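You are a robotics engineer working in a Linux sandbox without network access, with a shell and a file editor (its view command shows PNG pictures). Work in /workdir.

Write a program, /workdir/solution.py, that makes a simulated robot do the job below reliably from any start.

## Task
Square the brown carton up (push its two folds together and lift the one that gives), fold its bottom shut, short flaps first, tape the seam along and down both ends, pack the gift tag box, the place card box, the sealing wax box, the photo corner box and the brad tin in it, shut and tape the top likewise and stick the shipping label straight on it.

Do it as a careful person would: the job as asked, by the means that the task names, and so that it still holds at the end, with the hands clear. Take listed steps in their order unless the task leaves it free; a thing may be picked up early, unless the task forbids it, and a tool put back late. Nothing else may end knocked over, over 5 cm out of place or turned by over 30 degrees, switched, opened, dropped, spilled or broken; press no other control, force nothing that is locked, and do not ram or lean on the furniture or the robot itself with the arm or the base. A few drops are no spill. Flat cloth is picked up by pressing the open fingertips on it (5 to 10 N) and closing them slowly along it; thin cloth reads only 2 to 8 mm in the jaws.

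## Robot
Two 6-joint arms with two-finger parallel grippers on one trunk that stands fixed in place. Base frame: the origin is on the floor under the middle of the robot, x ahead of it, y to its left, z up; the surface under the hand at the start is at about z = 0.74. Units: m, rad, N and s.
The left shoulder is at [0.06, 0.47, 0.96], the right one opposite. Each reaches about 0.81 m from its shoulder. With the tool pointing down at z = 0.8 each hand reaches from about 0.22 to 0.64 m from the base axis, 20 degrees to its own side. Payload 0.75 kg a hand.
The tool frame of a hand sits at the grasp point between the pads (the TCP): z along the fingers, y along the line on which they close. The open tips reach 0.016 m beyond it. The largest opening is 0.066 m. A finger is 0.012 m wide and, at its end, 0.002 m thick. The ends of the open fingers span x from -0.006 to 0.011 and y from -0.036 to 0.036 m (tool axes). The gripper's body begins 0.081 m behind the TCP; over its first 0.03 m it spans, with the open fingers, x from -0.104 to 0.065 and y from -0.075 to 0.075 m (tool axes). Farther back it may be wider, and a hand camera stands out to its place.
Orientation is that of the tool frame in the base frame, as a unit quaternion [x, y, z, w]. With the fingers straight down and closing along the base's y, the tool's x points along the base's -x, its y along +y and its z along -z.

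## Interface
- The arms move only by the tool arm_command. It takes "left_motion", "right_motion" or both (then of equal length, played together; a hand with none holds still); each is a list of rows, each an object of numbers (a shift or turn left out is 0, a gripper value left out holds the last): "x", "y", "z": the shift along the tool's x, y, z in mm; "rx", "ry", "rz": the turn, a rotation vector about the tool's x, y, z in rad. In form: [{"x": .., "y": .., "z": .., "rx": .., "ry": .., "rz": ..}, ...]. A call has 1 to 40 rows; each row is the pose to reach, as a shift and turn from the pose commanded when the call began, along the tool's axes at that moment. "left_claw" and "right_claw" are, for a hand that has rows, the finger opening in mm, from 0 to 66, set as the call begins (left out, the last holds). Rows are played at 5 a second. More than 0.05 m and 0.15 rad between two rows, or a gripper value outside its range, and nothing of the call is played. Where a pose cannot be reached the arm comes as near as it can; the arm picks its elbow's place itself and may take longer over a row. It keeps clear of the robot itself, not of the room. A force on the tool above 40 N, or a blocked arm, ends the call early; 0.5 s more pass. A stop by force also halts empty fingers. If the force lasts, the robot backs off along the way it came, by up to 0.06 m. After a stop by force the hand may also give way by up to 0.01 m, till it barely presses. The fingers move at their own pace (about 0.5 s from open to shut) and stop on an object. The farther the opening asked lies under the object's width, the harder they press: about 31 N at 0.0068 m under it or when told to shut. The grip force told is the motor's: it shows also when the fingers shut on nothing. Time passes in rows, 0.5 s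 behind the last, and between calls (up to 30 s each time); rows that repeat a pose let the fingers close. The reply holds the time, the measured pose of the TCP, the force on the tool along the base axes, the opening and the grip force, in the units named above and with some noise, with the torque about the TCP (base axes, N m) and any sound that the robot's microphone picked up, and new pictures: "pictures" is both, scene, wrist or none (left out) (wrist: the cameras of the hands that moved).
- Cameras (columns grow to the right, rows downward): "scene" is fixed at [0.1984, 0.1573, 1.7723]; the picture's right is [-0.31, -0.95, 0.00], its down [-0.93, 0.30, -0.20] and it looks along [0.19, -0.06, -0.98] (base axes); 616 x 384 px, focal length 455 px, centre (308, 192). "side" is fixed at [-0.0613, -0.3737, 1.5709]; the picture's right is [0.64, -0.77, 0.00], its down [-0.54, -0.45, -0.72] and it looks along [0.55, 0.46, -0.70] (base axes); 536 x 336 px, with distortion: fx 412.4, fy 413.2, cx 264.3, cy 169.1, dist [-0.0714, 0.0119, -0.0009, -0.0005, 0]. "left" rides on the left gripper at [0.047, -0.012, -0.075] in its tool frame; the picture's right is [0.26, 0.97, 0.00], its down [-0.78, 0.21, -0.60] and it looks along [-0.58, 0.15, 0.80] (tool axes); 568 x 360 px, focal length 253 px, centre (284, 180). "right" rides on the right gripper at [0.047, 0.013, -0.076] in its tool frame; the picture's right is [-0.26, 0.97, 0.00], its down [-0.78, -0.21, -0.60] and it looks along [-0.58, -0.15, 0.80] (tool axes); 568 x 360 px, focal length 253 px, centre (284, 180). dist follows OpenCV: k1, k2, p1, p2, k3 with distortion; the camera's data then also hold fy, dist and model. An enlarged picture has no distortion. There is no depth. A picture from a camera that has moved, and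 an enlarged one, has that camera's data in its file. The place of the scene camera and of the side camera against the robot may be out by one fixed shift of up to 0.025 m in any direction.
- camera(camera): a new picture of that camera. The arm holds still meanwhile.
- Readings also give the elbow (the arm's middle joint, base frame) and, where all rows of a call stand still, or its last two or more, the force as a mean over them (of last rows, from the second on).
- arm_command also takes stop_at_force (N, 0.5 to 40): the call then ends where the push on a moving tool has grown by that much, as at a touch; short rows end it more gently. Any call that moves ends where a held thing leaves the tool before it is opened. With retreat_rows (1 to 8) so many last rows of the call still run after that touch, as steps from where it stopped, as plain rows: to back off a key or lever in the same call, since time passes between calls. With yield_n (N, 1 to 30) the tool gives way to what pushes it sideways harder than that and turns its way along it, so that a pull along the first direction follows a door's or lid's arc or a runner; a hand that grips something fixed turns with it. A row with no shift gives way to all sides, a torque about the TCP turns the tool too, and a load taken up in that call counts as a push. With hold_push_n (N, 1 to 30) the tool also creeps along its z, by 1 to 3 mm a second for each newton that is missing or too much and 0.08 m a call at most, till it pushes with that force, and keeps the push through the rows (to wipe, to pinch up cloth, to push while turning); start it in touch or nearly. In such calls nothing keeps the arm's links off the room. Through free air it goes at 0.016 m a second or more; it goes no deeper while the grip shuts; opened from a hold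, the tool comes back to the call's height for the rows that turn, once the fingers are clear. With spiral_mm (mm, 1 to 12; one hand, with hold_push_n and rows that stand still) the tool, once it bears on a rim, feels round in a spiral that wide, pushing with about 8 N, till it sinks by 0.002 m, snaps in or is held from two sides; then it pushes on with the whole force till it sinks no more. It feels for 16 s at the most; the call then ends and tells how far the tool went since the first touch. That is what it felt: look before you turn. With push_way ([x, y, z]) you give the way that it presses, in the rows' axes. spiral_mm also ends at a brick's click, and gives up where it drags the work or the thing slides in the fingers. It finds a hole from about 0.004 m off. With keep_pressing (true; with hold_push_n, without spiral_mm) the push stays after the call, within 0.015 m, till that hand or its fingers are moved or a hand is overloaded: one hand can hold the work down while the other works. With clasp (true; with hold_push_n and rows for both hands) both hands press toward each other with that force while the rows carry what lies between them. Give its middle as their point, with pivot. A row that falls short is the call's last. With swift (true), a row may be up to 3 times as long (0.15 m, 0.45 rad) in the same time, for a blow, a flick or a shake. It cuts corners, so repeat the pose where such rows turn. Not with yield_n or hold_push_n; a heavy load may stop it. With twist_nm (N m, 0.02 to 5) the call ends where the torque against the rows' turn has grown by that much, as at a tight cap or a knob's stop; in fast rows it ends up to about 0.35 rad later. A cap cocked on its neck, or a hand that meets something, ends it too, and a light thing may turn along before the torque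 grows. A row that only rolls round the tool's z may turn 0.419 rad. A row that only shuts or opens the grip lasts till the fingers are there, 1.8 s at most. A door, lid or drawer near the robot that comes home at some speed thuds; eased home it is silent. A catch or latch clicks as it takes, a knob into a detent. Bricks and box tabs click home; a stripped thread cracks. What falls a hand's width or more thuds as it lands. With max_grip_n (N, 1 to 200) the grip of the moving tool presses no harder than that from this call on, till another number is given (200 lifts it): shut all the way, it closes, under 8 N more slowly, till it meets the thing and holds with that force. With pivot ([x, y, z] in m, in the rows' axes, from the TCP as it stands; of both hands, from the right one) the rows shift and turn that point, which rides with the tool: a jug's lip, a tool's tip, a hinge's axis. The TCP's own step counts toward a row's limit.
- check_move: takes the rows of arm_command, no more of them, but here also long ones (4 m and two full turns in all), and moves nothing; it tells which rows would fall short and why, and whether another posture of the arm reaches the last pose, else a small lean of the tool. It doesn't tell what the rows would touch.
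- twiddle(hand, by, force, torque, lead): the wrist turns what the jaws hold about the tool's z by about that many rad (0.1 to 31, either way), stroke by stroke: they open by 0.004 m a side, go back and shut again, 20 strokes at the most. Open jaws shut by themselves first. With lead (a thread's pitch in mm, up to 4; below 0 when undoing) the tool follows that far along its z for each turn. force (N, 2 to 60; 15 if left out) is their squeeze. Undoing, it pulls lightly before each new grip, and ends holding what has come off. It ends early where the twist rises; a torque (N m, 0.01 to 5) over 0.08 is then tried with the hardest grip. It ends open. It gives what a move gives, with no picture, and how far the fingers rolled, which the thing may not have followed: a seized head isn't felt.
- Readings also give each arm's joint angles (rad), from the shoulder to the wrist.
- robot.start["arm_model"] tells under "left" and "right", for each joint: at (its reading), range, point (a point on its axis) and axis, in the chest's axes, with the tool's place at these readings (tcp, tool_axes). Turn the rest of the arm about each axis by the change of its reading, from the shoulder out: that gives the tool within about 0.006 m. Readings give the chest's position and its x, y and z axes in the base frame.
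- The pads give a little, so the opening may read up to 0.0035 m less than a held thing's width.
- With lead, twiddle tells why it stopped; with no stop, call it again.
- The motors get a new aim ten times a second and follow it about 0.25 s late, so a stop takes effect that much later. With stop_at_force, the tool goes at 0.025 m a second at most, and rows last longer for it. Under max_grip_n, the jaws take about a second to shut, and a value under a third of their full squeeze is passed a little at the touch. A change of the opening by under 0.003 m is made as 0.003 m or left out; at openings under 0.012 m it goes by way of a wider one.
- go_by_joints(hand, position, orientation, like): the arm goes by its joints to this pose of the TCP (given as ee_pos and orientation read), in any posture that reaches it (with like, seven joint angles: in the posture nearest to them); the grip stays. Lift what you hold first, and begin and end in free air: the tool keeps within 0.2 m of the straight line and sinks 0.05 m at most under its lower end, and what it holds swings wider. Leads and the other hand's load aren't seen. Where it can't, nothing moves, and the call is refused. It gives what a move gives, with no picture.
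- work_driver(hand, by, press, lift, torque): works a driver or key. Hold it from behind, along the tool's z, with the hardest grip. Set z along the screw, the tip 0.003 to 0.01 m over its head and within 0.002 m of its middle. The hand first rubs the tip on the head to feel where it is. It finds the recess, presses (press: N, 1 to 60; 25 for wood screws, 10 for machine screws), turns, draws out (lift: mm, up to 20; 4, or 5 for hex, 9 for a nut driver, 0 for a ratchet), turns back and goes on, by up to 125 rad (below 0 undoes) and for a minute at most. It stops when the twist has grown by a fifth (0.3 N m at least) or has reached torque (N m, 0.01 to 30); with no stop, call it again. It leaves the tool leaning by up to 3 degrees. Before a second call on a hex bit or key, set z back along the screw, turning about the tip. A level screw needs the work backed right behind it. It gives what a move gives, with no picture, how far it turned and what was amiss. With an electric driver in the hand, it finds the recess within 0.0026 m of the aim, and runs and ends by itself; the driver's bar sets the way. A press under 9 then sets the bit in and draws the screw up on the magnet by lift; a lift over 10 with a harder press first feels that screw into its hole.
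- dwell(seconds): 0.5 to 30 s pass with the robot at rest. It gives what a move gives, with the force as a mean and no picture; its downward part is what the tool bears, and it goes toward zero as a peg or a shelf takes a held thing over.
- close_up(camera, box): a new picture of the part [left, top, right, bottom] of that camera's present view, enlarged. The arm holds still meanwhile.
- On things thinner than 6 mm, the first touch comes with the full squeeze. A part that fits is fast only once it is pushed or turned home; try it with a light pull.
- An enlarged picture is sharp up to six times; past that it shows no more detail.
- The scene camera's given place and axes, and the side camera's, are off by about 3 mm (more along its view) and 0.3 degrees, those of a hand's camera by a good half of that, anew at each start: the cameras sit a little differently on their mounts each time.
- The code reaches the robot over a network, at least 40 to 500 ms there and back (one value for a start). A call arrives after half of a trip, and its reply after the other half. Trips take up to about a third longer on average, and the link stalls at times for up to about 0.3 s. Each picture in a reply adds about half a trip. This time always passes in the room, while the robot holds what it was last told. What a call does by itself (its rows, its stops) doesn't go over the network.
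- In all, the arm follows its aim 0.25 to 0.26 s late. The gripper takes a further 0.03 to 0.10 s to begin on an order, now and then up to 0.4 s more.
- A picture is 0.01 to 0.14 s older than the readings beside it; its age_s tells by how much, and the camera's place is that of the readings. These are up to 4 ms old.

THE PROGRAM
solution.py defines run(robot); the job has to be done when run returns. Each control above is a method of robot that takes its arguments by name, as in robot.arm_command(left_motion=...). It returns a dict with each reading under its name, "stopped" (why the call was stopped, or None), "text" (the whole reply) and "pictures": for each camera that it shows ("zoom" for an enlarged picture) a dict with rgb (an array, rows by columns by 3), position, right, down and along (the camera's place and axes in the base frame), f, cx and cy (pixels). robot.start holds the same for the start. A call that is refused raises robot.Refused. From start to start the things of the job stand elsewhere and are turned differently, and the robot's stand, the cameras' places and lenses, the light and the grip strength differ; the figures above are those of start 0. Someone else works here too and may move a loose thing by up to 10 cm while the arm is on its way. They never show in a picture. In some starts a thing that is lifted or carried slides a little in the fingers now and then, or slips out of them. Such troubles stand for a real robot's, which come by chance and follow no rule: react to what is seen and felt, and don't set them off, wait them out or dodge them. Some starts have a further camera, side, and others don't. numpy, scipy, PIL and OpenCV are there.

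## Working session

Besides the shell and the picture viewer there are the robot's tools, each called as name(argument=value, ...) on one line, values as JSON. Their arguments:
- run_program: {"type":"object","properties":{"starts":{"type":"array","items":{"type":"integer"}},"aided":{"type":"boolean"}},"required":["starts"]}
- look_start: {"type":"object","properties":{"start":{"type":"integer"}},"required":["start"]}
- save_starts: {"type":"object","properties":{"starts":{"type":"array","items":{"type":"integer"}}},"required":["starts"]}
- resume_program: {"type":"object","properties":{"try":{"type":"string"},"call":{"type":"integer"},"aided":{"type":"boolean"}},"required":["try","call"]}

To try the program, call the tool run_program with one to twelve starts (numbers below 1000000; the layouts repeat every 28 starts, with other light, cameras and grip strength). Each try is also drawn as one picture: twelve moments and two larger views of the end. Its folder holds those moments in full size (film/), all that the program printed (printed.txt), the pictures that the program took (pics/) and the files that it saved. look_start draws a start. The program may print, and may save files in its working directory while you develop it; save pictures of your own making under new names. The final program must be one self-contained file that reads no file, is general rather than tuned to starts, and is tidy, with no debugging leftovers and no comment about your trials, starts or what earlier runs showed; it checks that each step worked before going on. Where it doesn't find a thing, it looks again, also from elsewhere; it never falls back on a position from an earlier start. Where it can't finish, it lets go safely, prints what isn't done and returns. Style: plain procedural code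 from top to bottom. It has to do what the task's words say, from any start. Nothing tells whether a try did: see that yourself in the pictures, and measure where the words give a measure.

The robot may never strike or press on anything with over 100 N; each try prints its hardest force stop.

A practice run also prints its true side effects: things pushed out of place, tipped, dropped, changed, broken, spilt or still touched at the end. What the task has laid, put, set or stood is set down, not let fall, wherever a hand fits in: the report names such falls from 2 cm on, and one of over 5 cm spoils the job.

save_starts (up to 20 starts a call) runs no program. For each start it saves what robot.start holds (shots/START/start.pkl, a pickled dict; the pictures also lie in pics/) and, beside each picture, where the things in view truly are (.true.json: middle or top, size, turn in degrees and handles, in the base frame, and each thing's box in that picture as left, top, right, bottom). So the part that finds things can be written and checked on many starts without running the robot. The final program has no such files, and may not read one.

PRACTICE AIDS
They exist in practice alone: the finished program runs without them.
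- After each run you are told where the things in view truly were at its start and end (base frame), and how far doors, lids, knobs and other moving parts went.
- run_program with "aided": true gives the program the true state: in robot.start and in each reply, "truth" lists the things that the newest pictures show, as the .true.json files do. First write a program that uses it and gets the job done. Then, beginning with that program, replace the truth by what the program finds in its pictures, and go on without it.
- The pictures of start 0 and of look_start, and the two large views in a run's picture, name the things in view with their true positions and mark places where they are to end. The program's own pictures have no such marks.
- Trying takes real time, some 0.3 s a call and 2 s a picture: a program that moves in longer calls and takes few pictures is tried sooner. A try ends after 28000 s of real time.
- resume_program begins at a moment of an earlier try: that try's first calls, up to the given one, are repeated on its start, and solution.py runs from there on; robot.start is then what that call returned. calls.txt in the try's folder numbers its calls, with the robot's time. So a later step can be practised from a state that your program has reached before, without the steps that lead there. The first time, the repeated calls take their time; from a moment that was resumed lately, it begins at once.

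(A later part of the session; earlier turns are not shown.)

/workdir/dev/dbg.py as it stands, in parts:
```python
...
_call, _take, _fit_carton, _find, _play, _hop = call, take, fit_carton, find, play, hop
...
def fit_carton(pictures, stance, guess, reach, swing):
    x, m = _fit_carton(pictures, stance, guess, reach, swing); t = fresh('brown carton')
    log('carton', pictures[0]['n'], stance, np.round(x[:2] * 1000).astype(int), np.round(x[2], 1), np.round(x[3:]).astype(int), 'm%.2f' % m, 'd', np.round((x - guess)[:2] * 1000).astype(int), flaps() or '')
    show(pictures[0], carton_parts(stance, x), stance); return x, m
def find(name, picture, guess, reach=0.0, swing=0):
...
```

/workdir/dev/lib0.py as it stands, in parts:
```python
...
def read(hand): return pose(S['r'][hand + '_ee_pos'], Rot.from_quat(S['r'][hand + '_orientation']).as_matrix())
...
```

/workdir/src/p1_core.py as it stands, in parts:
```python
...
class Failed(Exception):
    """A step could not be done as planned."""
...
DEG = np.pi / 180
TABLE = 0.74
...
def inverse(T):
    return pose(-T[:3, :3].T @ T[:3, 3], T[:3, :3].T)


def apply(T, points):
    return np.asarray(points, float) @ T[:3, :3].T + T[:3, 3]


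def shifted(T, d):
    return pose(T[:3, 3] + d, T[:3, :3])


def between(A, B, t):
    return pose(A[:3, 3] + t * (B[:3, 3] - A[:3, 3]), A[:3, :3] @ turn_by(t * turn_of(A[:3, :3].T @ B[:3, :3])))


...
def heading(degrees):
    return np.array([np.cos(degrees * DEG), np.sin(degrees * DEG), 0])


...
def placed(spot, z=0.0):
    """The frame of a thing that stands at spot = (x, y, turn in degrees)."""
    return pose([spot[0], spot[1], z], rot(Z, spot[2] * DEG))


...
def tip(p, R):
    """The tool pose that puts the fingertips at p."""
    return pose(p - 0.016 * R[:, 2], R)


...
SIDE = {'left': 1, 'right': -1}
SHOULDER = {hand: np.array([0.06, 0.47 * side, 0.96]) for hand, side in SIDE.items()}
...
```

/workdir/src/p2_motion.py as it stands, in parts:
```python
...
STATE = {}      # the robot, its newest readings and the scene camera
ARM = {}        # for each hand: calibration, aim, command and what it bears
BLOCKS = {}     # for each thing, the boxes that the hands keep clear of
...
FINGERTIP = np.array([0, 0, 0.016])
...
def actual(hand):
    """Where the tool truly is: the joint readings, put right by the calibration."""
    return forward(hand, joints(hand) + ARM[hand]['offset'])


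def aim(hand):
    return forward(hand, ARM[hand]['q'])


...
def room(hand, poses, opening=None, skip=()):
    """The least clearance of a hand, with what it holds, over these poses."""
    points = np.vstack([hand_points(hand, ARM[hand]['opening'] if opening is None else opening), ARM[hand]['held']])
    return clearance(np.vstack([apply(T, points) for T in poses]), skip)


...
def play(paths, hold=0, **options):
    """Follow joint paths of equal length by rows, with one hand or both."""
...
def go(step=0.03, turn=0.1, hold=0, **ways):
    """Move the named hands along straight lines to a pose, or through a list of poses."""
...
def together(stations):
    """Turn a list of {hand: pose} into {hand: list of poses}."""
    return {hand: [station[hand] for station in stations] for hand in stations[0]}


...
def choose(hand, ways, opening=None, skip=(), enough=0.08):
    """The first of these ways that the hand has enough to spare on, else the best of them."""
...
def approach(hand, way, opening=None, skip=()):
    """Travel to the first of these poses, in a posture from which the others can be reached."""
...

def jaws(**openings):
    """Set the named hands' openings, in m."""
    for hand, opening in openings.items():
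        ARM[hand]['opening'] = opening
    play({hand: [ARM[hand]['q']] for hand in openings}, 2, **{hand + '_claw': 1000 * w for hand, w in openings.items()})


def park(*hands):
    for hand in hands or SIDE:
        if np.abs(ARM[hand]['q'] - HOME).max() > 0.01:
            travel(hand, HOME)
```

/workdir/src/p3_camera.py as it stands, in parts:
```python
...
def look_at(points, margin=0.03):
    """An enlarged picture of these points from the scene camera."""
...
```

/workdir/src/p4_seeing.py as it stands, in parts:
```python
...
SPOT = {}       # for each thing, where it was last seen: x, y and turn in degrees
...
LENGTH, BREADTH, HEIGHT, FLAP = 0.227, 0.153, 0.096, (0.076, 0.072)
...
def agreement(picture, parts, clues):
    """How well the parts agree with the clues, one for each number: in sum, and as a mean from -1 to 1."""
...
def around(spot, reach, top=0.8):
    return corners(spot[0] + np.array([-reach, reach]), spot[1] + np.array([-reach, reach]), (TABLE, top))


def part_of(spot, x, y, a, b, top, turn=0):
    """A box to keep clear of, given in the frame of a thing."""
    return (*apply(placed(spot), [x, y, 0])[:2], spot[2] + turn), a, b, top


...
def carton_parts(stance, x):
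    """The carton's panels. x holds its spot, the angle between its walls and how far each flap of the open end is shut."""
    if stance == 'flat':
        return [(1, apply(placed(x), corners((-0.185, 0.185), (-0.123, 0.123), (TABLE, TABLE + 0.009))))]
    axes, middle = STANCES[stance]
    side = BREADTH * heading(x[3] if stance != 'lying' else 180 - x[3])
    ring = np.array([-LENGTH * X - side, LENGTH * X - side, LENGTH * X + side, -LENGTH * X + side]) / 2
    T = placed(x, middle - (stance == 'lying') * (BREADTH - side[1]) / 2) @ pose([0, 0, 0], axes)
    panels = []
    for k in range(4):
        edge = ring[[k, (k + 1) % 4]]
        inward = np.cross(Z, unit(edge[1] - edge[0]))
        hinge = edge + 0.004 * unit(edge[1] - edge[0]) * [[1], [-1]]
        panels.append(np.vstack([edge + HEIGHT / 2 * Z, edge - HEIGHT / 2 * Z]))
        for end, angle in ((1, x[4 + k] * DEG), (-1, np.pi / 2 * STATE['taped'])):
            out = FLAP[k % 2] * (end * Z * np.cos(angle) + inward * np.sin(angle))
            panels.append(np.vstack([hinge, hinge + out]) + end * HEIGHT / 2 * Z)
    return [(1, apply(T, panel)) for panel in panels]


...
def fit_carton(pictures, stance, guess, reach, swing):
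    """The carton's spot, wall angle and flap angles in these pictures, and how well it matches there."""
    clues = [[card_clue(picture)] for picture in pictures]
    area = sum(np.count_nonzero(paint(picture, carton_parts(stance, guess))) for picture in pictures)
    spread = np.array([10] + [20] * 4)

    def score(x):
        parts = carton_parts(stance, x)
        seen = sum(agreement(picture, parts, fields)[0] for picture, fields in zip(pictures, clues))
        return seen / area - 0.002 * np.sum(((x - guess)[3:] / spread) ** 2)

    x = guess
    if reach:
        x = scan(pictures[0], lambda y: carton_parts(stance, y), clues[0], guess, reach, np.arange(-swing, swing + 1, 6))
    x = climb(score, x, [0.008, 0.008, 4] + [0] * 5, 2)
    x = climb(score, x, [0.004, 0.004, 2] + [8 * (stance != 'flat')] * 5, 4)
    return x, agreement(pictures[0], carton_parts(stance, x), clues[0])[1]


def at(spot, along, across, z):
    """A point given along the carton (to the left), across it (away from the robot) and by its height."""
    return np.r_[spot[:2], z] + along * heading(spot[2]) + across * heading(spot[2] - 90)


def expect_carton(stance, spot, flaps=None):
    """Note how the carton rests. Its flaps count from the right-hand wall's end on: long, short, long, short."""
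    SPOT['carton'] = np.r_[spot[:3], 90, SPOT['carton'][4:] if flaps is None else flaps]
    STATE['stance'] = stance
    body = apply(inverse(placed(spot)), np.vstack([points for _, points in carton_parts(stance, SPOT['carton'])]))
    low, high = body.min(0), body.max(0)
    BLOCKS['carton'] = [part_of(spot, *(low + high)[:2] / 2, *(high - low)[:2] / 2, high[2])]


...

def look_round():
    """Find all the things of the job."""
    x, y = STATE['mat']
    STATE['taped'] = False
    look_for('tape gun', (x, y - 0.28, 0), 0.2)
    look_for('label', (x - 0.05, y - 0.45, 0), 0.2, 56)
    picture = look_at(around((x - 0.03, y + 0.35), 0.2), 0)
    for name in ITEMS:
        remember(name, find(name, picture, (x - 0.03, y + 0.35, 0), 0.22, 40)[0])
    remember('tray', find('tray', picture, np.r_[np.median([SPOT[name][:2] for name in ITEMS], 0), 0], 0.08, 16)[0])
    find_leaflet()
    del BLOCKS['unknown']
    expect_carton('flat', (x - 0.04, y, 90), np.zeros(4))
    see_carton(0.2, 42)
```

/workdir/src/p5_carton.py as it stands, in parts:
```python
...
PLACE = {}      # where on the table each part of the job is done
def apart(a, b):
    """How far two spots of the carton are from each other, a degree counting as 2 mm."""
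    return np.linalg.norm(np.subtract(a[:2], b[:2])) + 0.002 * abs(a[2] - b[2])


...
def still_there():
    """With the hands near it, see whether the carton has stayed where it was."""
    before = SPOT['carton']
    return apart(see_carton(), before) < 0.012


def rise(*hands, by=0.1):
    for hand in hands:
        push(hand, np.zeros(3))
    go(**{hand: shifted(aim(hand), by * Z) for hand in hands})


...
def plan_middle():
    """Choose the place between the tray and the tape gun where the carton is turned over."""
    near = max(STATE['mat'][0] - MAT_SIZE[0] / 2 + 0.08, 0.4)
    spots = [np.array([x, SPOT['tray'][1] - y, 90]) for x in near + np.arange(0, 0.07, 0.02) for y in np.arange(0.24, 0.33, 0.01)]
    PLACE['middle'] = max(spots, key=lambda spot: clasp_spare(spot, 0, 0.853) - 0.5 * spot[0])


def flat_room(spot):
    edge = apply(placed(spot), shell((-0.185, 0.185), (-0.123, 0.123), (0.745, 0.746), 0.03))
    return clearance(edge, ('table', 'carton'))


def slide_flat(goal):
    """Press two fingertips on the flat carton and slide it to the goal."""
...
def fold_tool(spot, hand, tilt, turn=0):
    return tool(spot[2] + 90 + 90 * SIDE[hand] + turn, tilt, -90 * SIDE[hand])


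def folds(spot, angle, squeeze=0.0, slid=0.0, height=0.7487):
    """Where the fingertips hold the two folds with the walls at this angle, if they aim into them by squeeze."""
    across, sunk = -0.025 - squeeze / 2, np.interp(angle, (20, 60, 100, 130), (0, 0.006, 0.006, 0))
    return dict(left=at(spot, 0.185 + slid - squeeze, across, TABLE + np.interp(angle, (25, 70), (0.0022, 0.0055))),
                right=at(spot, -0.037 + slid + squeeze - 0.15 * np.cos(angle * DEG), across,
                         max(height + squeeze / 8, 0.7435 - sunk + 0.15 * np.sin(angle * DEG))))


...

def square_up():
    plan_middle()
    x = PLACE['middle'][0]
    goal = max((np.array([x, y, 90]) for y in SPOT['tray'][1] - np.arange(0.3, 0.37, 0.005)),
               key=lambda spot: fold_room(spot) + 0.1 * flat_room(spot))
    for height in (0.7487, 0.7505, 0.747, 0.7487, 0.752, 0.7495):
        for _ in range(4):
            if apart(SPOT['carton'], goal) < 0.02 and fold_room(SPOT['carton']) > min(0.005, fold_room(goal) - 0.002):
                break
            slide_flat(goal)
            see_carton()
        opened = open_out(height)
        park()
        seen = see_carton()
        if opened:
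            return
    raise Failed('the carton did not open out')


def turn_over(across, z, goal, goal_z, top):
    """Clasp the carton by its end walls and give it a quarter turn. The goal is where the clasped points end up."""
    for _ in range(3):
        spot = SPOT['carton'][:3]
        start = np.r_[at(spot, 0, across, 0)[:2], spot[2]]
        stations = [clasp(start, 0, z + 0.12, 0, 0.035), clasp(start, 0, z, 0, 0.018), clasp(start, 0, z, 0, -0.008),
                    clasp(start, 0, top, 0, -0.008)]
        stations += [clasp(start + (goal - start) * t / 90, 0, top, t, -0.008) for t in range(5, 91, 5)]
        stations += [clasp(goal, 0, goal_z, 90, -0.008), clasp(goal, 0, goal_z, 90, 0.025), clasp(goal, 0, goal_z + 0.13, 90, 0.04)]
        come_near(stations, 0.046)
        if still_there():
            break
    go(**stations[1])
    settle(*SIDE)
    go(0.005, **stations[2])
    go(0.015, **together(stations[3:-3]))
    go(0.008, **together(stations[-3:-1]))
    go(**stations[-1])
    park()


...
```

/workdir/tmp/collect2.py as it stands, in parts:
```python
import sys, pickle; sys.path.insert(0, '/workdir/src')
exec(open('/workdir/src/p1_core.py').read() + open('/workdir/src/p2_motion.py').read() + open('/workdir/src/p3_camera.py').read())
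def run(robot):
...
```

resume_program(try="095_start17", call=45, aided=true)

```text
start 17: the program ran to its end; ended at 205 s after 131 calls; force stops 1, the hardest at 40 N; side effects: order carton is still touched; order carton right is still touched; order carton back is still touched; order carton left is still touched; picture: runs/097_start17/film.png
truly, at the start (base frame, m): gift tag box middle [0.566, 0.382, 0.759], turned -91.0 degrees; brown carton inside top [0.451, 0.074, 0.818], turned -121.0 degrees; place card box middle [0.569, 0.292, 0.76], turned -85.0 degrees; sealing wax box middle [0.431, 0.377, 0.757], turned -85.0 degrees; photo corner box middle [0.459, 0.288, 0.758], turned -91.0 degrees; brad tin middle [0.379, 0.285, 0.756], turned -88.0 degrees; shipping label middle [0.474, -0.436, 0.815], turned -90.0 degrees; brown carton back bottom flap middle [0.336, -0.032, 0.751], turned to 0.0 degrees (shut 90.0, open 0.0); brown carton back wall middle [0.41, -0.077, 0.751], turned to 178.0 degrees (shut 90.0, open 0.0); brown carton back top flap middle [0.484, -0.121, 0.751], turned to 0.0 degrees (shut 90.0, open 0.0); brown carton front bottom flap middle [0.413, 0.096, 0.742], turned to 0.0 degrees (shut 90.0, open 0.0); brown carton left bottom flap middle [0.434, 0.124, 0.748], turned to 0.0 degrees (shut 90.0, open 0.0); brown carton left wall middle [0.505, 0.082, 0.748], turned to 2.0 degrees (shut 90.0, open 0.0); brown carton front top flap middle [0.561, 0.007, 0.742], turned to 0.0 degrees (shut 90.0, open 0.0); blue tape gun middle [0.52, -0.252, 0.769], turned 15.0 degrees; order tray middle [0.482, 0.334, 0.745], turned -88.0 degrees
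truly, at the end (base frame, m): gift tag box middle [0.566, 0.382, 0.759], turned -91.0 degrees; brown carton inside top [0.316, -0.015, 0.824], turned -89.0 degrees; place card box middle [0.569, 0.292, 0.76], turned -85.0 degrees; sealing wax box middle [0.431, 0.377, 0.757], turned -85.0 degrees; photo corner box middle [0.459, 0.288, 0.758], turned -91.0 degrees; brad tin middle [0.379, 0.285, 0.756], turned -88.0 degrees; shipping label middle [0.474, -0.436, 0.815], turned -90.0 degrees; brown carton left wall middle [0.358, 0.018, 0.753], turned to 2.3 degrees (shut 90.0, open 0.0); brown carton right bottom flap middle [0.281, -0.204, 0.759], turned to 0.3 degrees (shut 90.0, open 0.0); brown carton left bottom flap middle [0.275, 0.016, 0.752], turned to -0.1 degrees (shut 90.0, open 0.0); brown carton back wall middle [0.362, -0.167, 0.765], turned to 177.7 degrees (shut 90.0, open 0.0); brown carton back bottom flap middle [0.276, -0.169, 0.764], turned to 0.0 degrees (shut 90.0, open 0.0); brown carton left top flap middle [0.44, 0.02, 0.754], turned to 0.0 degrees (shut 90.0, open 0.0); brown carton front bottom flap middle [0.272, -0.02, 0.747], turned to 0.5 degrees (shut 90.0, open 0.0); brown carton front top flap middle [0.445, -0.016, 0.749], turned to 0.1 degrees (shut 90.0, open 0.0); brown carton back top flap middle [0.448, -0.165, 0.766], turned to 0.2 degrees (shut 90.0, open 0.0)
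truly, parts that move: brown carton back bottom flap turns from 90 (shut) to 0 (open) degrees: 0 at the start, 0 to 0 on the way, 0 at the end; brown carton back wall turns from 90 (shut) to 0 (open) degrees: 178 at the start, 169.7 to 178 on the way, 177.7 at the end; brown carton back top flap turns from 90 (shut) to 0 (open) degrees: 0 at the start, 0 to 0.2 on the way, 0.2 at the end; brown carton front bottom flap turns from 90 (shut) to 0 (open) degrees: 0 at the start, 0 to 0.5 on the way, 0.5 at the end; brown carton left bottom flap turns from 90 (shut) to 0 (open) degrees: 0 at the start, -0.1 to 0 on the way, -0.1 at the end; brown carton left wall turns from 90 (shut) to 0 (open) degrees: 2 at the start, 2 to 10.3 on the way, 2.3 at the end; brown carton front top flap turns from 90 (shut) to 0 (open) degrees: 0 at the start, 0 to 0.1 on the way, 0.1 at the end; brown carton left top flap turns from 90 (shut) to 0 (open) degrees: 0 at the start, 0 to 0 on the way, 0 at the end
FAILED square_up stopped in row 2 (left hand): the force on the tool passed its limit at 40 N (th ['study:1373', 'go:430', 'play:1313', 'play:388', 'carry_on:401']
```

```bash
cd /workdir && cat runs/097_start17/log.txt | cut -c1-150
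```

```text
  55 resumed /workdir/runs/095_start17/marks/00054.7_square_up.pkl 59.1
  55 MARK square_up call 45 real 0
  66 carton 0 flat [447 -16] 59.0 [90  0  0  0  0] m0.65 d [0 1] 
  73 carton 1 flat [400  14] 85.0 [90  0  0  0  0] m0.65 d [0 7] 
  81 trial 0.7415 0.746 zl 741.8 zr 746.3 span 385.7 F[8. 9.]
  82    touch zl 742.4 zr 746.6 span 371.7 F[13.  9.]
  83    14    zl 742.2 zr 746.0 span 371.5 F[16. 27.] wall 2.0 zc 748
  85    lift  zl 742.0 zr 760.3 span 371.7 F[17. 16.] wall 2.0 zc 751
  86    20    zl 741.5 zr 764.5 span 371.0 F[22. 23.] wall 9.2 zc 758
  90 carton 5 flat [398   7] 85.0 [90  0  0  0  0] m0.87 d [-2 -8] 
  94 trial 0.7415 0.7475 zl 740.6 zr 747.8 span 384.6 F[6. 9.]
  96    touch zl 742.2 zr 747.4 span 372.2 F[11.  9.]
  97    14    zl 741.6 zr 746.7 span 371.4 F[16. 27.] wall 2.0 zc 748
  99    lift  zl 741.9 zr 764.4 span 371.3 F[16. 17.] wall 9.1 zc 757
 103 carton 8 flat [398  -1] 85.5 [90  0  0  0  0] m0.88 d [ 0 -7] 
 107 trial 0.7415 0.749 zl 741.9 zr 749.2 span 385.0 F[8. 8.]
 108    touch zl 743.6 zr 748.3 span 372.4 F[12.  9.]
 109    14    zl 742.4 zr 747.9 span 371.9 F[16. 24.] wall 2.0 zc 748
 111    lift  zl 741.9 zr 767.6 span 370.5 F[17. 17.] wall 9.6 zc 758
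 115 carton 11 flat [394  -6] 88.0 [90  0  0  0  0] m0.87 d [-4 -6] 
 119 trial 0.7415 0.7505 zl 740.4 zr 750.7 span 386.2 F[ 9. 10.]
 120    touch zl 741.9 zr 750.3 span 372.4 F[13.  9.]
 122    14    zl 741.8 zr 750.0 span 370.7 F[26. 20.] wall 2.0 zc 748
 123    lift  zl 741.4 zr 770.3 span 370.8 F[24. 17.] wall 9.9 zc 758
 127 carton 14 flat [395 -13] 88.5 [90  0  0  0  0] m0.87 d [ 1 -7] 
 131 trial 0.7415 0.752 zl 741.6 zr 752.4 span 385.5 F[4. 7.]
 132    touch zl 741.4 zr 752.8 span 373.0 F[11.  7.]
 134    14    zl 739.6 zr 752.3 span 370.4 F[16. 20.] wall 2.0 zc 749
 135    lift  zl 740.2 zr 777.4 span 347.1 F[3. 8.] wall 2.0 zc 748
 136    20    zl 740.8 zr 781.2 span 335.3 F[9. 8.] wall 2.0 zc 748
 141 carton 18 flat [376 -41] 89.5 [90  0  0  0  0] m0.86 d [-19 -27] 
 146 trial 0.7415 0.7535 zl 740.7 zr 753.1 span 385.3 F[9. 5.]
 147    touch zl 740.7 zr 753.1 span 370.5 F[11.  4.]
 148    14    zl 740.9 zr 757.3 span 347.5 F[8. 8.] wall 2.0 zc 748
 150    lift  zl 741.3 zr 776.5 span 346.6 F[ 7. 11.] wall 2.0 zc 748
 151    20    zl 740.7 zr 779.8 span 336.3 F[11.  8.] wall 2.0 zc 748
 155 carton 22 flat [371 -66] 90.5 [90  0  0  0  0] m0.86 d [ -4 -26] 
 160 trial 0.744 0.749 zl 744.0 zr 747.5 span 384.7 F[6. 9.]
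 161    touch zl 742.3 zr 747.8 span 372.2 F[11.  9.]
 163    14    zl 741.2 zr 747.7 span 371.5 F[26. 21.] wall 2.0 zc 748
 164    lift  zl 741.6 zr 766.1 span 370.6 F[26. 19.] wall 9.0 zc 757
 168 carton 25 flat [370 -74] 90.5 [90  0  0  0  0] m0.86 d [-1 -8] 
 172 trial 0.744 0.7505 zl 744.4 zr 750.8 span 385.3 F[9. 4.]
 173    touch zl 744.2 zr 750.3 span 372.6 F[13.  5.]
 175    14    zl 742.4 zr 749.2 span 370.8 F[29. 20.] wall 2.0 zc 748
 176    lift  zl 742.3 zr 771.0 span 369.8 F[29. 17.] wall 10.3 zc 759
 180 carton 28 flat [368 -80] 90.8 [90  0  0  0  0] m0.86 d [-3 -7] 
 185 trial 0.7415 0.7475 zl 741.8 zr 746.0 span 384.5 F[6. 4.]
 186    touch zl 739.9 zr 746.0 span 372.7 F[14.  4.]
 188    14    zl 739.9 zr 744.9 span 371.7 F[34. 21.] wall 2.0 zc 748
 189    lift  zl 739.8 zr 763.8 span 369.4 F[31. 18.] wall 9.1 zc 758
 193 carton 31 flat [360 -87] 91.0 [90  0  0  0  0] m0.88 d [-8 -7] 
 198 trial 0.7415 0.746 zl 741.0 zr 745.4 span 370.5 F[10. 12.]
 200    touch zl 739.9 zr 744.6 span 371.2 F[18.  8.]
 201    14    zl 739.5 zr 744.7 span 370.8 F[36. 20.] wall 2.0 zc 749
 202    lift  zl 739.8 zr 762.3 span 370.3 F[35. 19.] wall 2.3 zc 752
 204 STOP arm_command stopped in row 2 (left hand): the force on the tool passed its limit at 40  l [335  91 740] F[0 0 1] r [ 330 -279  764] F[-4  0 
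 205 FAILED square_up stopped in row 2 (left hand): the force on the tool passed its limit at 40 N (th ['study:1373', 'go:430', 'play:1313', 'play:388
```

```bash
cd /workdir && rm tmp/extra.py
python3 - <<'E'
s=open('src/p2_motion.py').read()
s=s.replace('''def jaws(**openings):''','''def let_down(step, **goals):
    """Come down to these poses; the last few millimetres by the shoulders alone, which stop the most exactly."""
    levers = {hand: np.linalg.norm((T[:3, 3] - SHOULDER[hand])[:2]) for hand, T in goals.items()}
    for hand, lever in levers.items():
        ARM[hand]['bias'] = ARM[hand]['bias'] - np.eye(6)[1] * 0.003 / lever
    go(step, **goals)
    for _ in range(3):
        over = {hand: (apply(actual(hand), FINGERTIP) - apply(T, FINGERTIP))[2] for hand, T in goals.items()}
        high = [hand for hand in goals if over[hand] > 0.0006]
        if not high:
            return
        for hand in high:
            ARM[hand]['bias'] = ARM[hand]['bias'] + np.eye(6)[1] * min(over[hand], 0.005) / levers[hand]
        play({hand: [ARM[hand]['q']] for hand in high})


def jaws(**openings):''')
open('src/p2_motion.py','w').write(s)
s=open('src/p5_carton.py').read()
a=s.index("def folds("); b=s.index("def square_up")
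s=s[:a]+'''def folds(spot, angle, squeeze=0.0, slid=0.0, height=0.7488):
    """Where the fingertips hold the two folds with the walls at this angle, if they aim into them by squeeze."""
    across, sunk = -0.025 - squeeze / 2, np.interp(angle, (20, 60, 100, 130), (0, 0.005, 0.005, 0))
    low = TABLE + np.interp(angle, (25, 70), (0.0025, 0.0055))
    high = max(height, 0.7435 - sunk + 0.15 * np.sin(angle * DEG))
    return dict(left=at(spot, 0.18 + slid - squeeze, across, low + squeeze / 5),
                right=at(spot, -0.042 + slid + squeeze - 0.15 * np.cos(angle * DEG), across, high + squeeze / 5))


def fold_ways(spot, hand, height=0.7488):
    """Ways for a hand to come down beside its fold."""
    p = folds(spot, 0, height=height)[hand] + 0.012 * (hand == 'left') * heading(spot[2])
    return [[tip(p + up * Z, fold_tool(spot, hand, tilt, turn)) for up in (0.08, 0.014, 0)]
            for turn in (0, 15 * SIDE[hand]) for tilt in ((33, 30) if hand == 'left' else (30, 26))]


def fold_room(spot):
    return min(flat_room(spot), *[room(hand, fold_ways(spot, hand)[1][2:], 0, ('table', 'carton')) for hand in SIDE])


def open_out(height):
    """Push the two folds together and lift the right one, which gives, over the top. Tells whether it did give."""
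    spot = SPOT['carton'][:3]
    a, drift = heading(spot[2]), np.clip(PLACE['middle'][1] - spot[1] - 0.07, -0.06, 0)
    ways = {hand: choose(hand, fold_ways(spot, hand, height), 0, ('table', 'carton'), 0.04) for hand in SIDE}
    high = choose('right', [[tip(folds(spot, angle, 0, drift)['right'], fold_tool(spot, 'right', 45, turn)) for angle in (90, 140)]
                            for turn in (0, -15, -30)], 0, ('carton',))[0]

    def hands(angles, squeezes):
        stations = []
        for angle, squeeze in np.broadcast(angles, squeezes):
            tips = folds(spot, angle, squeeze / 1000, drift * np.interp(angle, (60, 90), (0, 1)), height)
            lean = between(ways['right'][-1], high, np.interp(angle, (30, 130), (0, 1)))
            stations.append(dict(left=tip(tips['left'], ways['left'][-1][:3, :3]), right=tip(tips['right'], lean[:3, :3])))
        return together(stations)

    def span():
        return np.linalg.norm(apply(actual('left'), FINGERTIP) - apply(actual('right'), FINGERTIP))

    approach('left', ways['left'])
    approach('right', ways['right'] + hands([45, 90, 140], 0)['right'])
    jaws(left=0, right=0)
    if not still_there():
        return False
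    go(0.015, **{hand: way[1] for hand, way in ways.items()})
    let_down(0.005, **{hand: way[2] for hand, way in ways.items()})
    go(0.004, left=hands([0], 4)['left'])
    go(0.005, **hands([0], 14))
    flat = span()
    go(0.01, **hands([4, 6, 8, 10, 12, 15, 18, 21, 25], [15, 16, 17, 18, 18, 15, 12, 10, 8]))
    if not 0.004 < flat - span() < 0.015:
        go(0.01, **hands([15, 8, 3, 0, 0], [10, 10, 10, 6, -3]))
        rise(*SIDE, by=0.08)
        return False
    go(0.012, **hands(range(29, 96, 3), 4))
    go(0.02, left=[shifted(aim('left'), 0.01 * a + 0.03 * Z), shifted(aim('left'), 0.13 * a + 0.16 * Z)])
    go(0.015, right=hands([*range(100, 141, 5), 140, *range(130, 94, -5)], 2)['right']
       + [shifted(hands([92], 0)['right'][0], 0.05 * Z - 0.02 * a)])
    expect_carton('lying', np.r_[at(spot, 0.075 + drift, 0, 0)[:2], spot[2]])
    return True


'''+s[b:]
s=s.replace("for height in (0.7487, 0.7505, 0.747, 0.7487, 0.752, 0.7495):","for height in (0.7488, 0.7488, 0.7503, 0.7473, 0.7488, 0.7515, 0.746):")
open('src/p5_carton.py','w').write(s)
E
./mk
```

```text
(no output)
```

run_program(starts=[8,17])

```text
start 8: the program ran to its end; ended at 152 s after 91 calls; force stops 0; side effects: none; picture: runs/098_start8/film.png
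truly, at the start (base frame, m): brown carton middle [0.48, 0.19, 0.742], turned -90.0 degrees; gift tag box middle [0.57, 0.49, 0.759], turned -93.0 degrees; brown carton inside top [0.438, 0.19, 0.818], turned -90.0 degrees; place card box middle [0.57, 0.4, 0.76], turned -87.0 degrees; sealing wax box middle [0.435, 0.49, 0.757], turned -87.0 degrees; photo corner box middle [0.46, 0.4, 0.758], turned -93.0 degrees; brad tin middle [0.38, 0.4, 0.756], turned -90.0 degrees; shipping label middle [0.464, -0.325, 0.815], turned -90.0 degrees; brown carton back bottom flap middle [0.394, 0.04, 0.751], turned to 0.0 degrees (shut 90.0, open 0.0); brown carton back wall middle [0.48, 0.04, 0.751], turned to 178.0 degrees (shut 90.0, open 0.0); brown carton front bottom flap middle [0.394, 0.19, 0.742], turned to 0.0 degrees (shut 90.0, open 0.0); order tray middle [0.485, 0.445, 0.745], turned -90.0 degrees; brown carton left bottom flap middle [0.398, 0.225, 0.748], turned to 0.0 degrees (shut 90.0, open 0.0); brown carton left wall middle [0.48, 0.225, 0.748], turned to 2.0 degrees (shut 90.0, open 0.0); brown carton back top flap middle [0.567, 0.04, 0.751], turned to 0.0 degrees (shut 90.0, open 0.0); blue tape gun middle [0.496, -0.164, 0.769], turned 0.0 degrees
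truly, at the end (base frame, m): brown carton middle [0.309, 0.118, 0.864], turned -90.0 degrees; gift tag box middle [0.57, 0.49, 0.759], turned -93.0 degrees; brown carton inside top [0.385, 0.118, 0.906], turned -90.0 degrees; place card box middle [0.57, 0.4, 0.76], turned -87.0 degrees; sealing wax box middle [0.435, 0.49, 0.757], turned -87.0 degrees; photo corner box middle [0.46, 0.4, 0.758], turned -93.0 degrees; brad tin middle [0.38, 0.4, 0.756], turned -90.0 degrees; shipping label middle [0.464, -0.325, 0.815], turned -90.0 degrees; order tray middle [0.485, 0.445, 0.745], turned -90.0 degrees
truly, parts that move: brown carton back bottom flap turns from 90 (shut) to 0 (open) degrees: 0 at the start, 0 to 0.1 on the way, 0.1 at the end; brown carton back wall turns from 90 (shut) to 0 (open) degrees: 178 at the start, 53 to 178 on the way, 91.8 at the end; brown carton front bottom flap turns from 90 (shut) to 0 (open) degrees: 0 at the start, 0 to 0.2 on the way, 0.2 at the end; brown carton left bottom flap turns from 90 (shut) to 0 (open) degrees: 0 at the start, 0 to 0 on the way, -0 at the end; brown carton left wall turns from 90 (shut) to 0 (open) degrees: 2 at the start, 2 to 127 on the way, 88.2 at the end; brown carton back top flap turns from 90 (shut) to 0 (open) degrees: 0 at the start, 0 to 0.1 on the way, 0.1 at the end; brown carton front top flap turns from 90 (shut) to 0 (open) degrees: 0 at the start, 0 to 0.2 on the way, 0.2 at the end; brown carton left top flap turns from 90 (shut) to 0 (open) degrees: 0 at the start, -0.1 to 0 on the way, -0.1 at the end
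DONE

start 17: the program ran to its end; ended at 138 s after 99 calls; force stops 1, the hardest at 40 N; side effects: order carton right is still touched; picture: runs/098_start17/film.png
truly, at the start (base frame, m): gift tag box middle [0.566, 0.382, 0.759], turned -91.0 degrees; brown carton inside top [0.451, 0.074, 0.818], turned -121.0 degrees; place card box middle [0.569, 0.292, 0.76], turned -85.0 degrees; sealing wax box middle [0.431, 0.377, 0.757], turned -85.0 degrees; photo corner box middle [0.459, 0.288, 0.758], turned -91.0 degrees; brad tin middle [0.379, 0.285, 0.756], turned -88.0 degrees; shipping label middle [0.474, -0.436, 0.815], turned -90.0 degrees; brown carton back bottom flap middle [0.336, -0.032, 0.751], turned to 0.0 degrees (shut 90.0, open 0.0); brown carton back wall middle [0.41, -0.077, 0.751], turned to 178.0 degrees (shut 90.0, open 0.0); brown carton back top flap middle [0.484, -0.121, 0.751], turned to 0.0 degrees (shut 90.0, open 0.0); brown carton front bottom flap middle [0.413, 0.096, 0.742], turned to 0.0 degrees (shut 90.0, open 0.0); brown carton left bottom flap middle [0.434, 0.124, 0.748], turned to 0.0 degrees (shut 90.0, open 0.0); brown carton left wall middle [0.505, 0.082, 0.748], turned to 2.0 degrees (shut 90.0, open 0.0); brown carton front top flap middle [0.561, 0.007, 0.742], turned to 0.0 degrees (shut 90.0, open 0.0); blue tape gun middle [0.52, -0.252, 0.769], turned 15.0 degrees; order tray middle [0.482, 0.334, 0.745], turned -88.0 degrees
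truly, at the end (base frame, m): brown carton middle [0.396, 0.027, 0.742], turned -92.0 degrees; gift tag box middle [0.566, 0.382, 0.759], turned -91.0 degrees; brown carton inside top [0.354, 0.028, 0.818], turned -92.0 degrees; place card box middle [0.569, 0.292, 0.76], turned -85.0 degrees; sealing wax box middle [0.431, 0.377, 0.757], turned -85.0 degrees; photo corner box middle [0.459, 0.288, 0.758], turned -91.0 degrees; brad tin middle [0.379, 0.285, 0.756], turned -88.0 degrees; shipping label middle [0.474, -0.436, 0.815], turned -90.0 degrees; brown carton left wall middle [0.399, 0.118, 0.816], turned to 74.1 degrees (shut 90.0, open 0.0); brown carton right wall middle [0.392, -0.105, 0.815], turned to 74.1 degrees (shut 90.0, open 0.0); brown carton left bottom flap middle [0.317, 0.121, 0.816], turned to -0.0 degrees (shut 90.0, open 0.0); brown carton left top flap middle [0.482, 0.115, 0.816], turned to -0.0 degrees (shut 90.0, open 0.0); brown carton right top flap middle [0.474, -0.108, 0.815], turned to 0.0 degrees (shut 90.0, open 0.0); brown carton right bottom flap middle [0.309, -0.102, 0.815], turned to 0.3 degrees (shut 90.0, open 0.0); brown carton back wall middle [0.395, -0.014, 0.89], turned to 105.9 degrees (shut 90.0, open 0.0); brown carton back top flap middle [0.481, -0.017, 0.89], turned to 0.1 degrees (shut 90.0, open 0.0)
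truly, parts that move: brown carton back bottom flap turns from 90 (shut) to 0 (open) degrees: 0 at the start, 0 to 0.1 on the way, 0.1 at the end; brown carton back wall turns from 90 (shut) to 0 (open) degrees: 178 at the start, 54.6 to 178 on the way, 105.9 at the end; brown carton back top flap turns from 90 (shut) to 0 (open) degrees: 0 at the start, 0 to 0.1 on the way, 0.1 at the end; brown carton front bottom flap turns from 90 (shut) to 0 (open) degrees: 0 at the start, 0 to 0.6 on the way, 0.5 at the end; brown carton left bottom flap turns from 90 (shut) to 0 (open) degrees: 0 at the start, 0 to 0 on the way, -0 at the end; brown carton left wall turns from 90 (shut) to 0 (open) degrees: 2 at the start, 2 to 125.4 on the way, 74.1 at the end; brown carton front top flap turns from 90 (shut) to 0 (open) degrees: 0 at the start, 0 to 0.1 on the way, 0 at the end; brown carton left top flap turns from 90 (shut) to 0 (open) degrees: 0 at the start, 0 to 0 on the way, -0 at the end
FAILED stand_on_top stopped in row 1 (right hand): the force on the tool passed its limit at 40 N (t ['stand_on_top:1263', 'turn_over:1253', 'settle:490', 'play:1329', 'play:388', 'carry_on:401']
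```

```bash
cd /workdir && for r in runs/098*; do tail -n +9 $r/log.txt; done; ./sh 098_start8,098_start17 -4 0 4 380
```

```text
  55 MARK square_up call 45 real 41
  66 carton 21 flat [448 -16] 59.2 [90  0  0  0  0] m0.65 d [0 0] 
  73 carton 22 flat [400  15] 84.8 [90  0  0  0  0] m0.65 d [0 7] 
  76 carton 23 flat [400  14] 84.8 [90  0  0  0  0] m0.64 d [ 0 -2] 
  82 carton 24 flat [398  13] 88.0 [90  0  0  0  0] m0.65 d [-2  5] 
  87 carton 25 flat [398  12] 88.0 [90  0  0  0  0] m0.88 d [ 0 -1] 
 115 carton 26 lying [394   5] 88.0 [104 -13  -1   3  -1] m0.85 d [ -5 -23] 
 115 MARK stand_on_top call 80 real 78
 126 carton 27 lying [394 -14] 87.5 [ 76 -11   1   0  -1] m0.84 d [  0 -19] 
 129 carton 28 lying [394   6] 87.8 [104 -12  -1   3  -2] m0.85 d [ 0 20] 
 132 carton 29 lying [394   6] 87.8 [104 -12  -1   2  -2] m0.85 d [0 0] 
 137 STOP arm_command stopped in row 1 (right hand): the force on the tool passed its limit at 40 l [403 137 852] F[1 0 0] r [ 396 -128  860] F[-1 -2  2]
 138 FAILED stand_on_top stopped in row 1 (right hand): the force on the tool passed its limit at 40 N (t ['stand_on_top:1263', 'turn_over:1253', 'settle:490', 'play:1329', 'play:388', 'carry_on:401']
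  79 carton 21 flat [403 120] 90.5 [90  0  0  0  0] m0.50 d [ 3 -2] 
  84 carton 22 flat [403 119] 90.0 [90  0  0  0  0] m0.84 d [0 0] 
 114 carton 23 lying [392 109] 90.5 [102   0  -2  -4   1] m0.86 d [-11 -26] 
 114 MARK stand_on_top call 72 real 72
 125 carton 24 lying [391 107] 90.0 [100  -6   2  -1   2] m0.86 d [-1 -2] 
 151 carton 25 inverted [391 116] 90.2 [89 -1 -1  3  5] m0.88 d [ 1 -1] 
 151 MARK end call 91 real 91
 151 DONE
8
```

View /workdir/tmp/a.png

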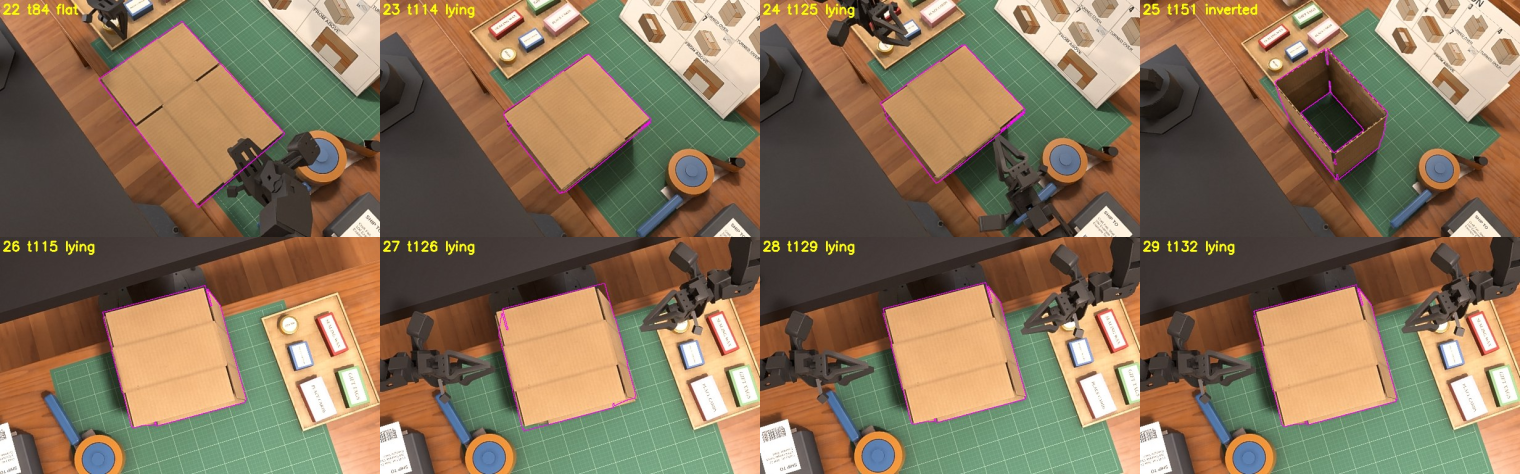

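```bash
cd /workdir && python3 - <<'E'
s=open('src/p4_seeing.py').read()
s=s.replace("side = BREADTH * heading(x[3] if stance != 'lying' else 180 - x[3])","side = BREADTH * heading(min(x[3], 91) if stance == 'lying' else x[3])")
a=s.index("def expect_carton"); b=s.index("def look_round")
s=s[:a]+'''def expect_carton(stance, spot, flaps=None, wall=90):
    """Note how the carton rests. Its flaps count from the right-hand wall's end on: long, short, long, short."""
    SPOT['carton'] = np.r_[spot[:3], wall, SPOT['carton'][4:] if flaps is None else flaps]
    STATE['stance'] = stance
    body = apply(inverse(placed(spot)), np.vstack([points for _, points in carton_parts(stance, SPOT['carton'])]))
    low, high = body.min(0), body.max(0)
    BLOCKS['carton'] = [part_of(spot, *(low + high)[:2] / 2, *(high - low)[:2] / 2, high[2])]


def see_carton(reach=0.12, swing=18, walls=()):
    """Find the carton near where it is expected. Gives its spot, its walls' angle and its flaps' angles."""
    stance, guess = STATE['stance'], SPOT['carton']
    for wider in (0, 0.1):
        picture = look_at(around(guess, 0.14 + reach / 2 + wider, BLOCKS['carton'][0][3]), 0)
        seen, match, _ = max((fit_carton([picture], stance, np.r_[guess[:3], wall, guess[4:]], reach + wider, swing + 300 * wider)
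                              for wall in walls or guess[3:4]), key=lambda fit: fit[2])
        if np.linalg.norm((seen - guess)[:2]) > 0.04:
            picture = look_at(around(seen, 0.18, BLOCKS['carton'][0][3]), 0)
            seen, match, _ = fit_carton([picture], stance, np.r_[seen[:4], guess[4:]], 0, 0)
        if match > 0.35:
            expect_carton(stance, seen, wall=seen[3])
            return seen
        park(*[hand for hand in SIDE if not len(ARM[hand]['held'])])
    raise Failed('the carton is not to be seen')


'''+s[b:]
s=s.replace('''    return x, agreement(pictures[0], carton_parts(stance, x), clues[0])[1]''','''    total, match = agreement(pictures[0], carton_parts(stance, x), clues[0])
    return x, match, total''')
s=s.replace('''and flap angles in these pictures, and how well it matches there."""''','''and flap angles in these pictures, and how well it matches there: as a mean and in sum."""''')
open('src/p4_seeing.py','w').write(s)
s=open('dev/dbg.py').read()
s=s.replace("x, m = _fit_carton(","x, m, tot = _fit_carton(").replace("stance); return x, m","stance); return x, m, tot")
open('dev/dbg.py','w').write(s)
s=open('src/p5_carton.py').read()
a=s.index("def fold_ways("); b=s.index("def turn_over")
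s=s[:a]+'''def fold_ways(spot, hand, angle=0, height=0.7488):
    """Ways for a hand to come down beside its fold."""
    p = folds(spot, angle, -0.012 * (angle > 0), 0, height)[hand] + 0.012 * (hand == 'left') * heading(spot[2])
    return [[tip(p + up * Z, fold_tool(spot, hand, tilt, turn)) for up in (0.08, 0.014, 0)]
            for turn in (0, 15 * SIDE[hand]) for tilt in ((33, 30) if hand == 'left' else (30, 26))]


def fold_room(spot):
    return min(flat_room(spot), *[room(hand, fold_ways(spot, hand)[1][2:], 0, ('table', 'carton')) for hand in SIDE])


def open_out(height):
    """Push the two folds together, lift the right one, which gives, and take it well over the top, as it springs back."""
    spot, start = SPOT['carton'][:3], SPOT['carton'][3] * (STATE['stance'] == 'lying')
    if start:
        spot = np.r_[at(spot, 0.075 * np.cos(start * DEG) - 0.07, 0, 0)[:2], spot[2]]
    a, drift = heading(spot[2]), np.clip(PLACE['middle'][1] - spot[1] - 0.07, -0.06, 0) * (start < 60)
    ways = {hand: choose(hand, fold_ways(spot, hand, start, height), 0, ('table', 'carton'), 0.04) for hand in SIDE}
    high = choose('right', [[tip(folds(spot, angle, 0, drift)['right'], fold_tool(spot, 'right', 45, turn)) for angle in (90, 150)]
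                            for turn in (0, -15, -30)], 0, ('carton',))[0]

    def hands(angles, squeezes):
        stations = []
        for angle, squeeze in np.broadcast(angles, squeezes):
            tips = folds(spot, angle, squeeze / 1000, drift * np.interp(angle, (60, 90), (0, 1)), height)
            lean = between(ways['right'][-1], high, np.interp(angle, (max(start, 30), 130), (0, 1)))
            stations.append(dict(left=tip(tips['left'], ways['left'][-1][:3, :3]), right=tip(tips['right'], lean[:3, :3])))
        return together(stations)

    def span():
        return np.linalg.norm(apply(actual('left'), FINGERTIP) - apply(actual('right'), FINGERTIP))

    approach('left', ways['left'])
    approach('right', ways['right'] + hands([90, 150], 0)['right'])
    jaws(left=0, right=0)
    if not still_there():
        return
    go(0.015, **{hand: way[1] for hand, way in ways.items()})
    let_down(0.005, **{hand: way[2] for hand, way in ways.items()})
    if not start:
        go(0.004, left=hands([0], 4)['left'])
        go(0.005, **hands([0], 14))
        flat = span()
        go(0.01, **hands([4, 6, 8, 10, 12, 15, 18, 21, 25], [15, 16, 17, 18, 18, 15, 12, 10, 8]))
        if not 0.004 < flat - span() < 0.015:
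            go(0.01, **hands([15, 8, 3, 0, 0], [10, 10, 10, 6, -3]))
            return rise(*SIDE, by=0.08)
    go(0.012, **hands(np.r_[np.arange(start or 29, 94, 3), 95], 4))
    go(0.02, left=[shifted(aim('left'), 0.01 * a + 0.03 * Z), shifted(aim('left'), 0.14 * a + 0.18 * Z)])
    go(0.015, right=hands([*range(100, 151, 5), 152, 152, *range(145, 94, -5)], 2)['right']
       + [shifted(hands([92], 0)['right'][0], 0.05 * Z - 0.02 * a)])
    expect_carton('lying', np.r_[at(spot, 0.07 + drift, 0, 0)[:2], spot[2]])


def square_up():
    plan_middle()
    x = PLACE['middle'][0]
    goal = max((np.array([x, y, 90]) for y in SPOT['tray'][1] - np.arange(0.3, 0.37, 0.005)),
               key=lambda spot: fold_room(spot) + 0.1 * flat_room(spot))
    for height in (0.7488, 0.7488, 0.7503, 0.7473, 0.7488, 0.7515, 0.746):
        for _ in range(4 * (STATE['stance'] == 'flat')):
            if apart(SPOT['carton'], goal) < 0.02 and fold_room(SPOT['carton']) > min(0.005, fold_room(goal) - 0.002):
                break
            slide_flat(goal)
            see_carton()
        open_out(height)
        park()
        if STATE['stance'] == 'flat':
            see_carton()
            continue
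        seen = see_carton(walls=(90, 70, 40, 8))
        if seen[3] > 82:
            return
        if seen[3] < 10:
            expect_carton('flat', seen)
            see_carton()
    raise Failed('the carton did not open out')


'''+s[b:]
open('src/p5_carton.py','w').write(s)
E
./mk 098_start17 square_up
```

```text
  55 MARK square_up call 45 real 41
```

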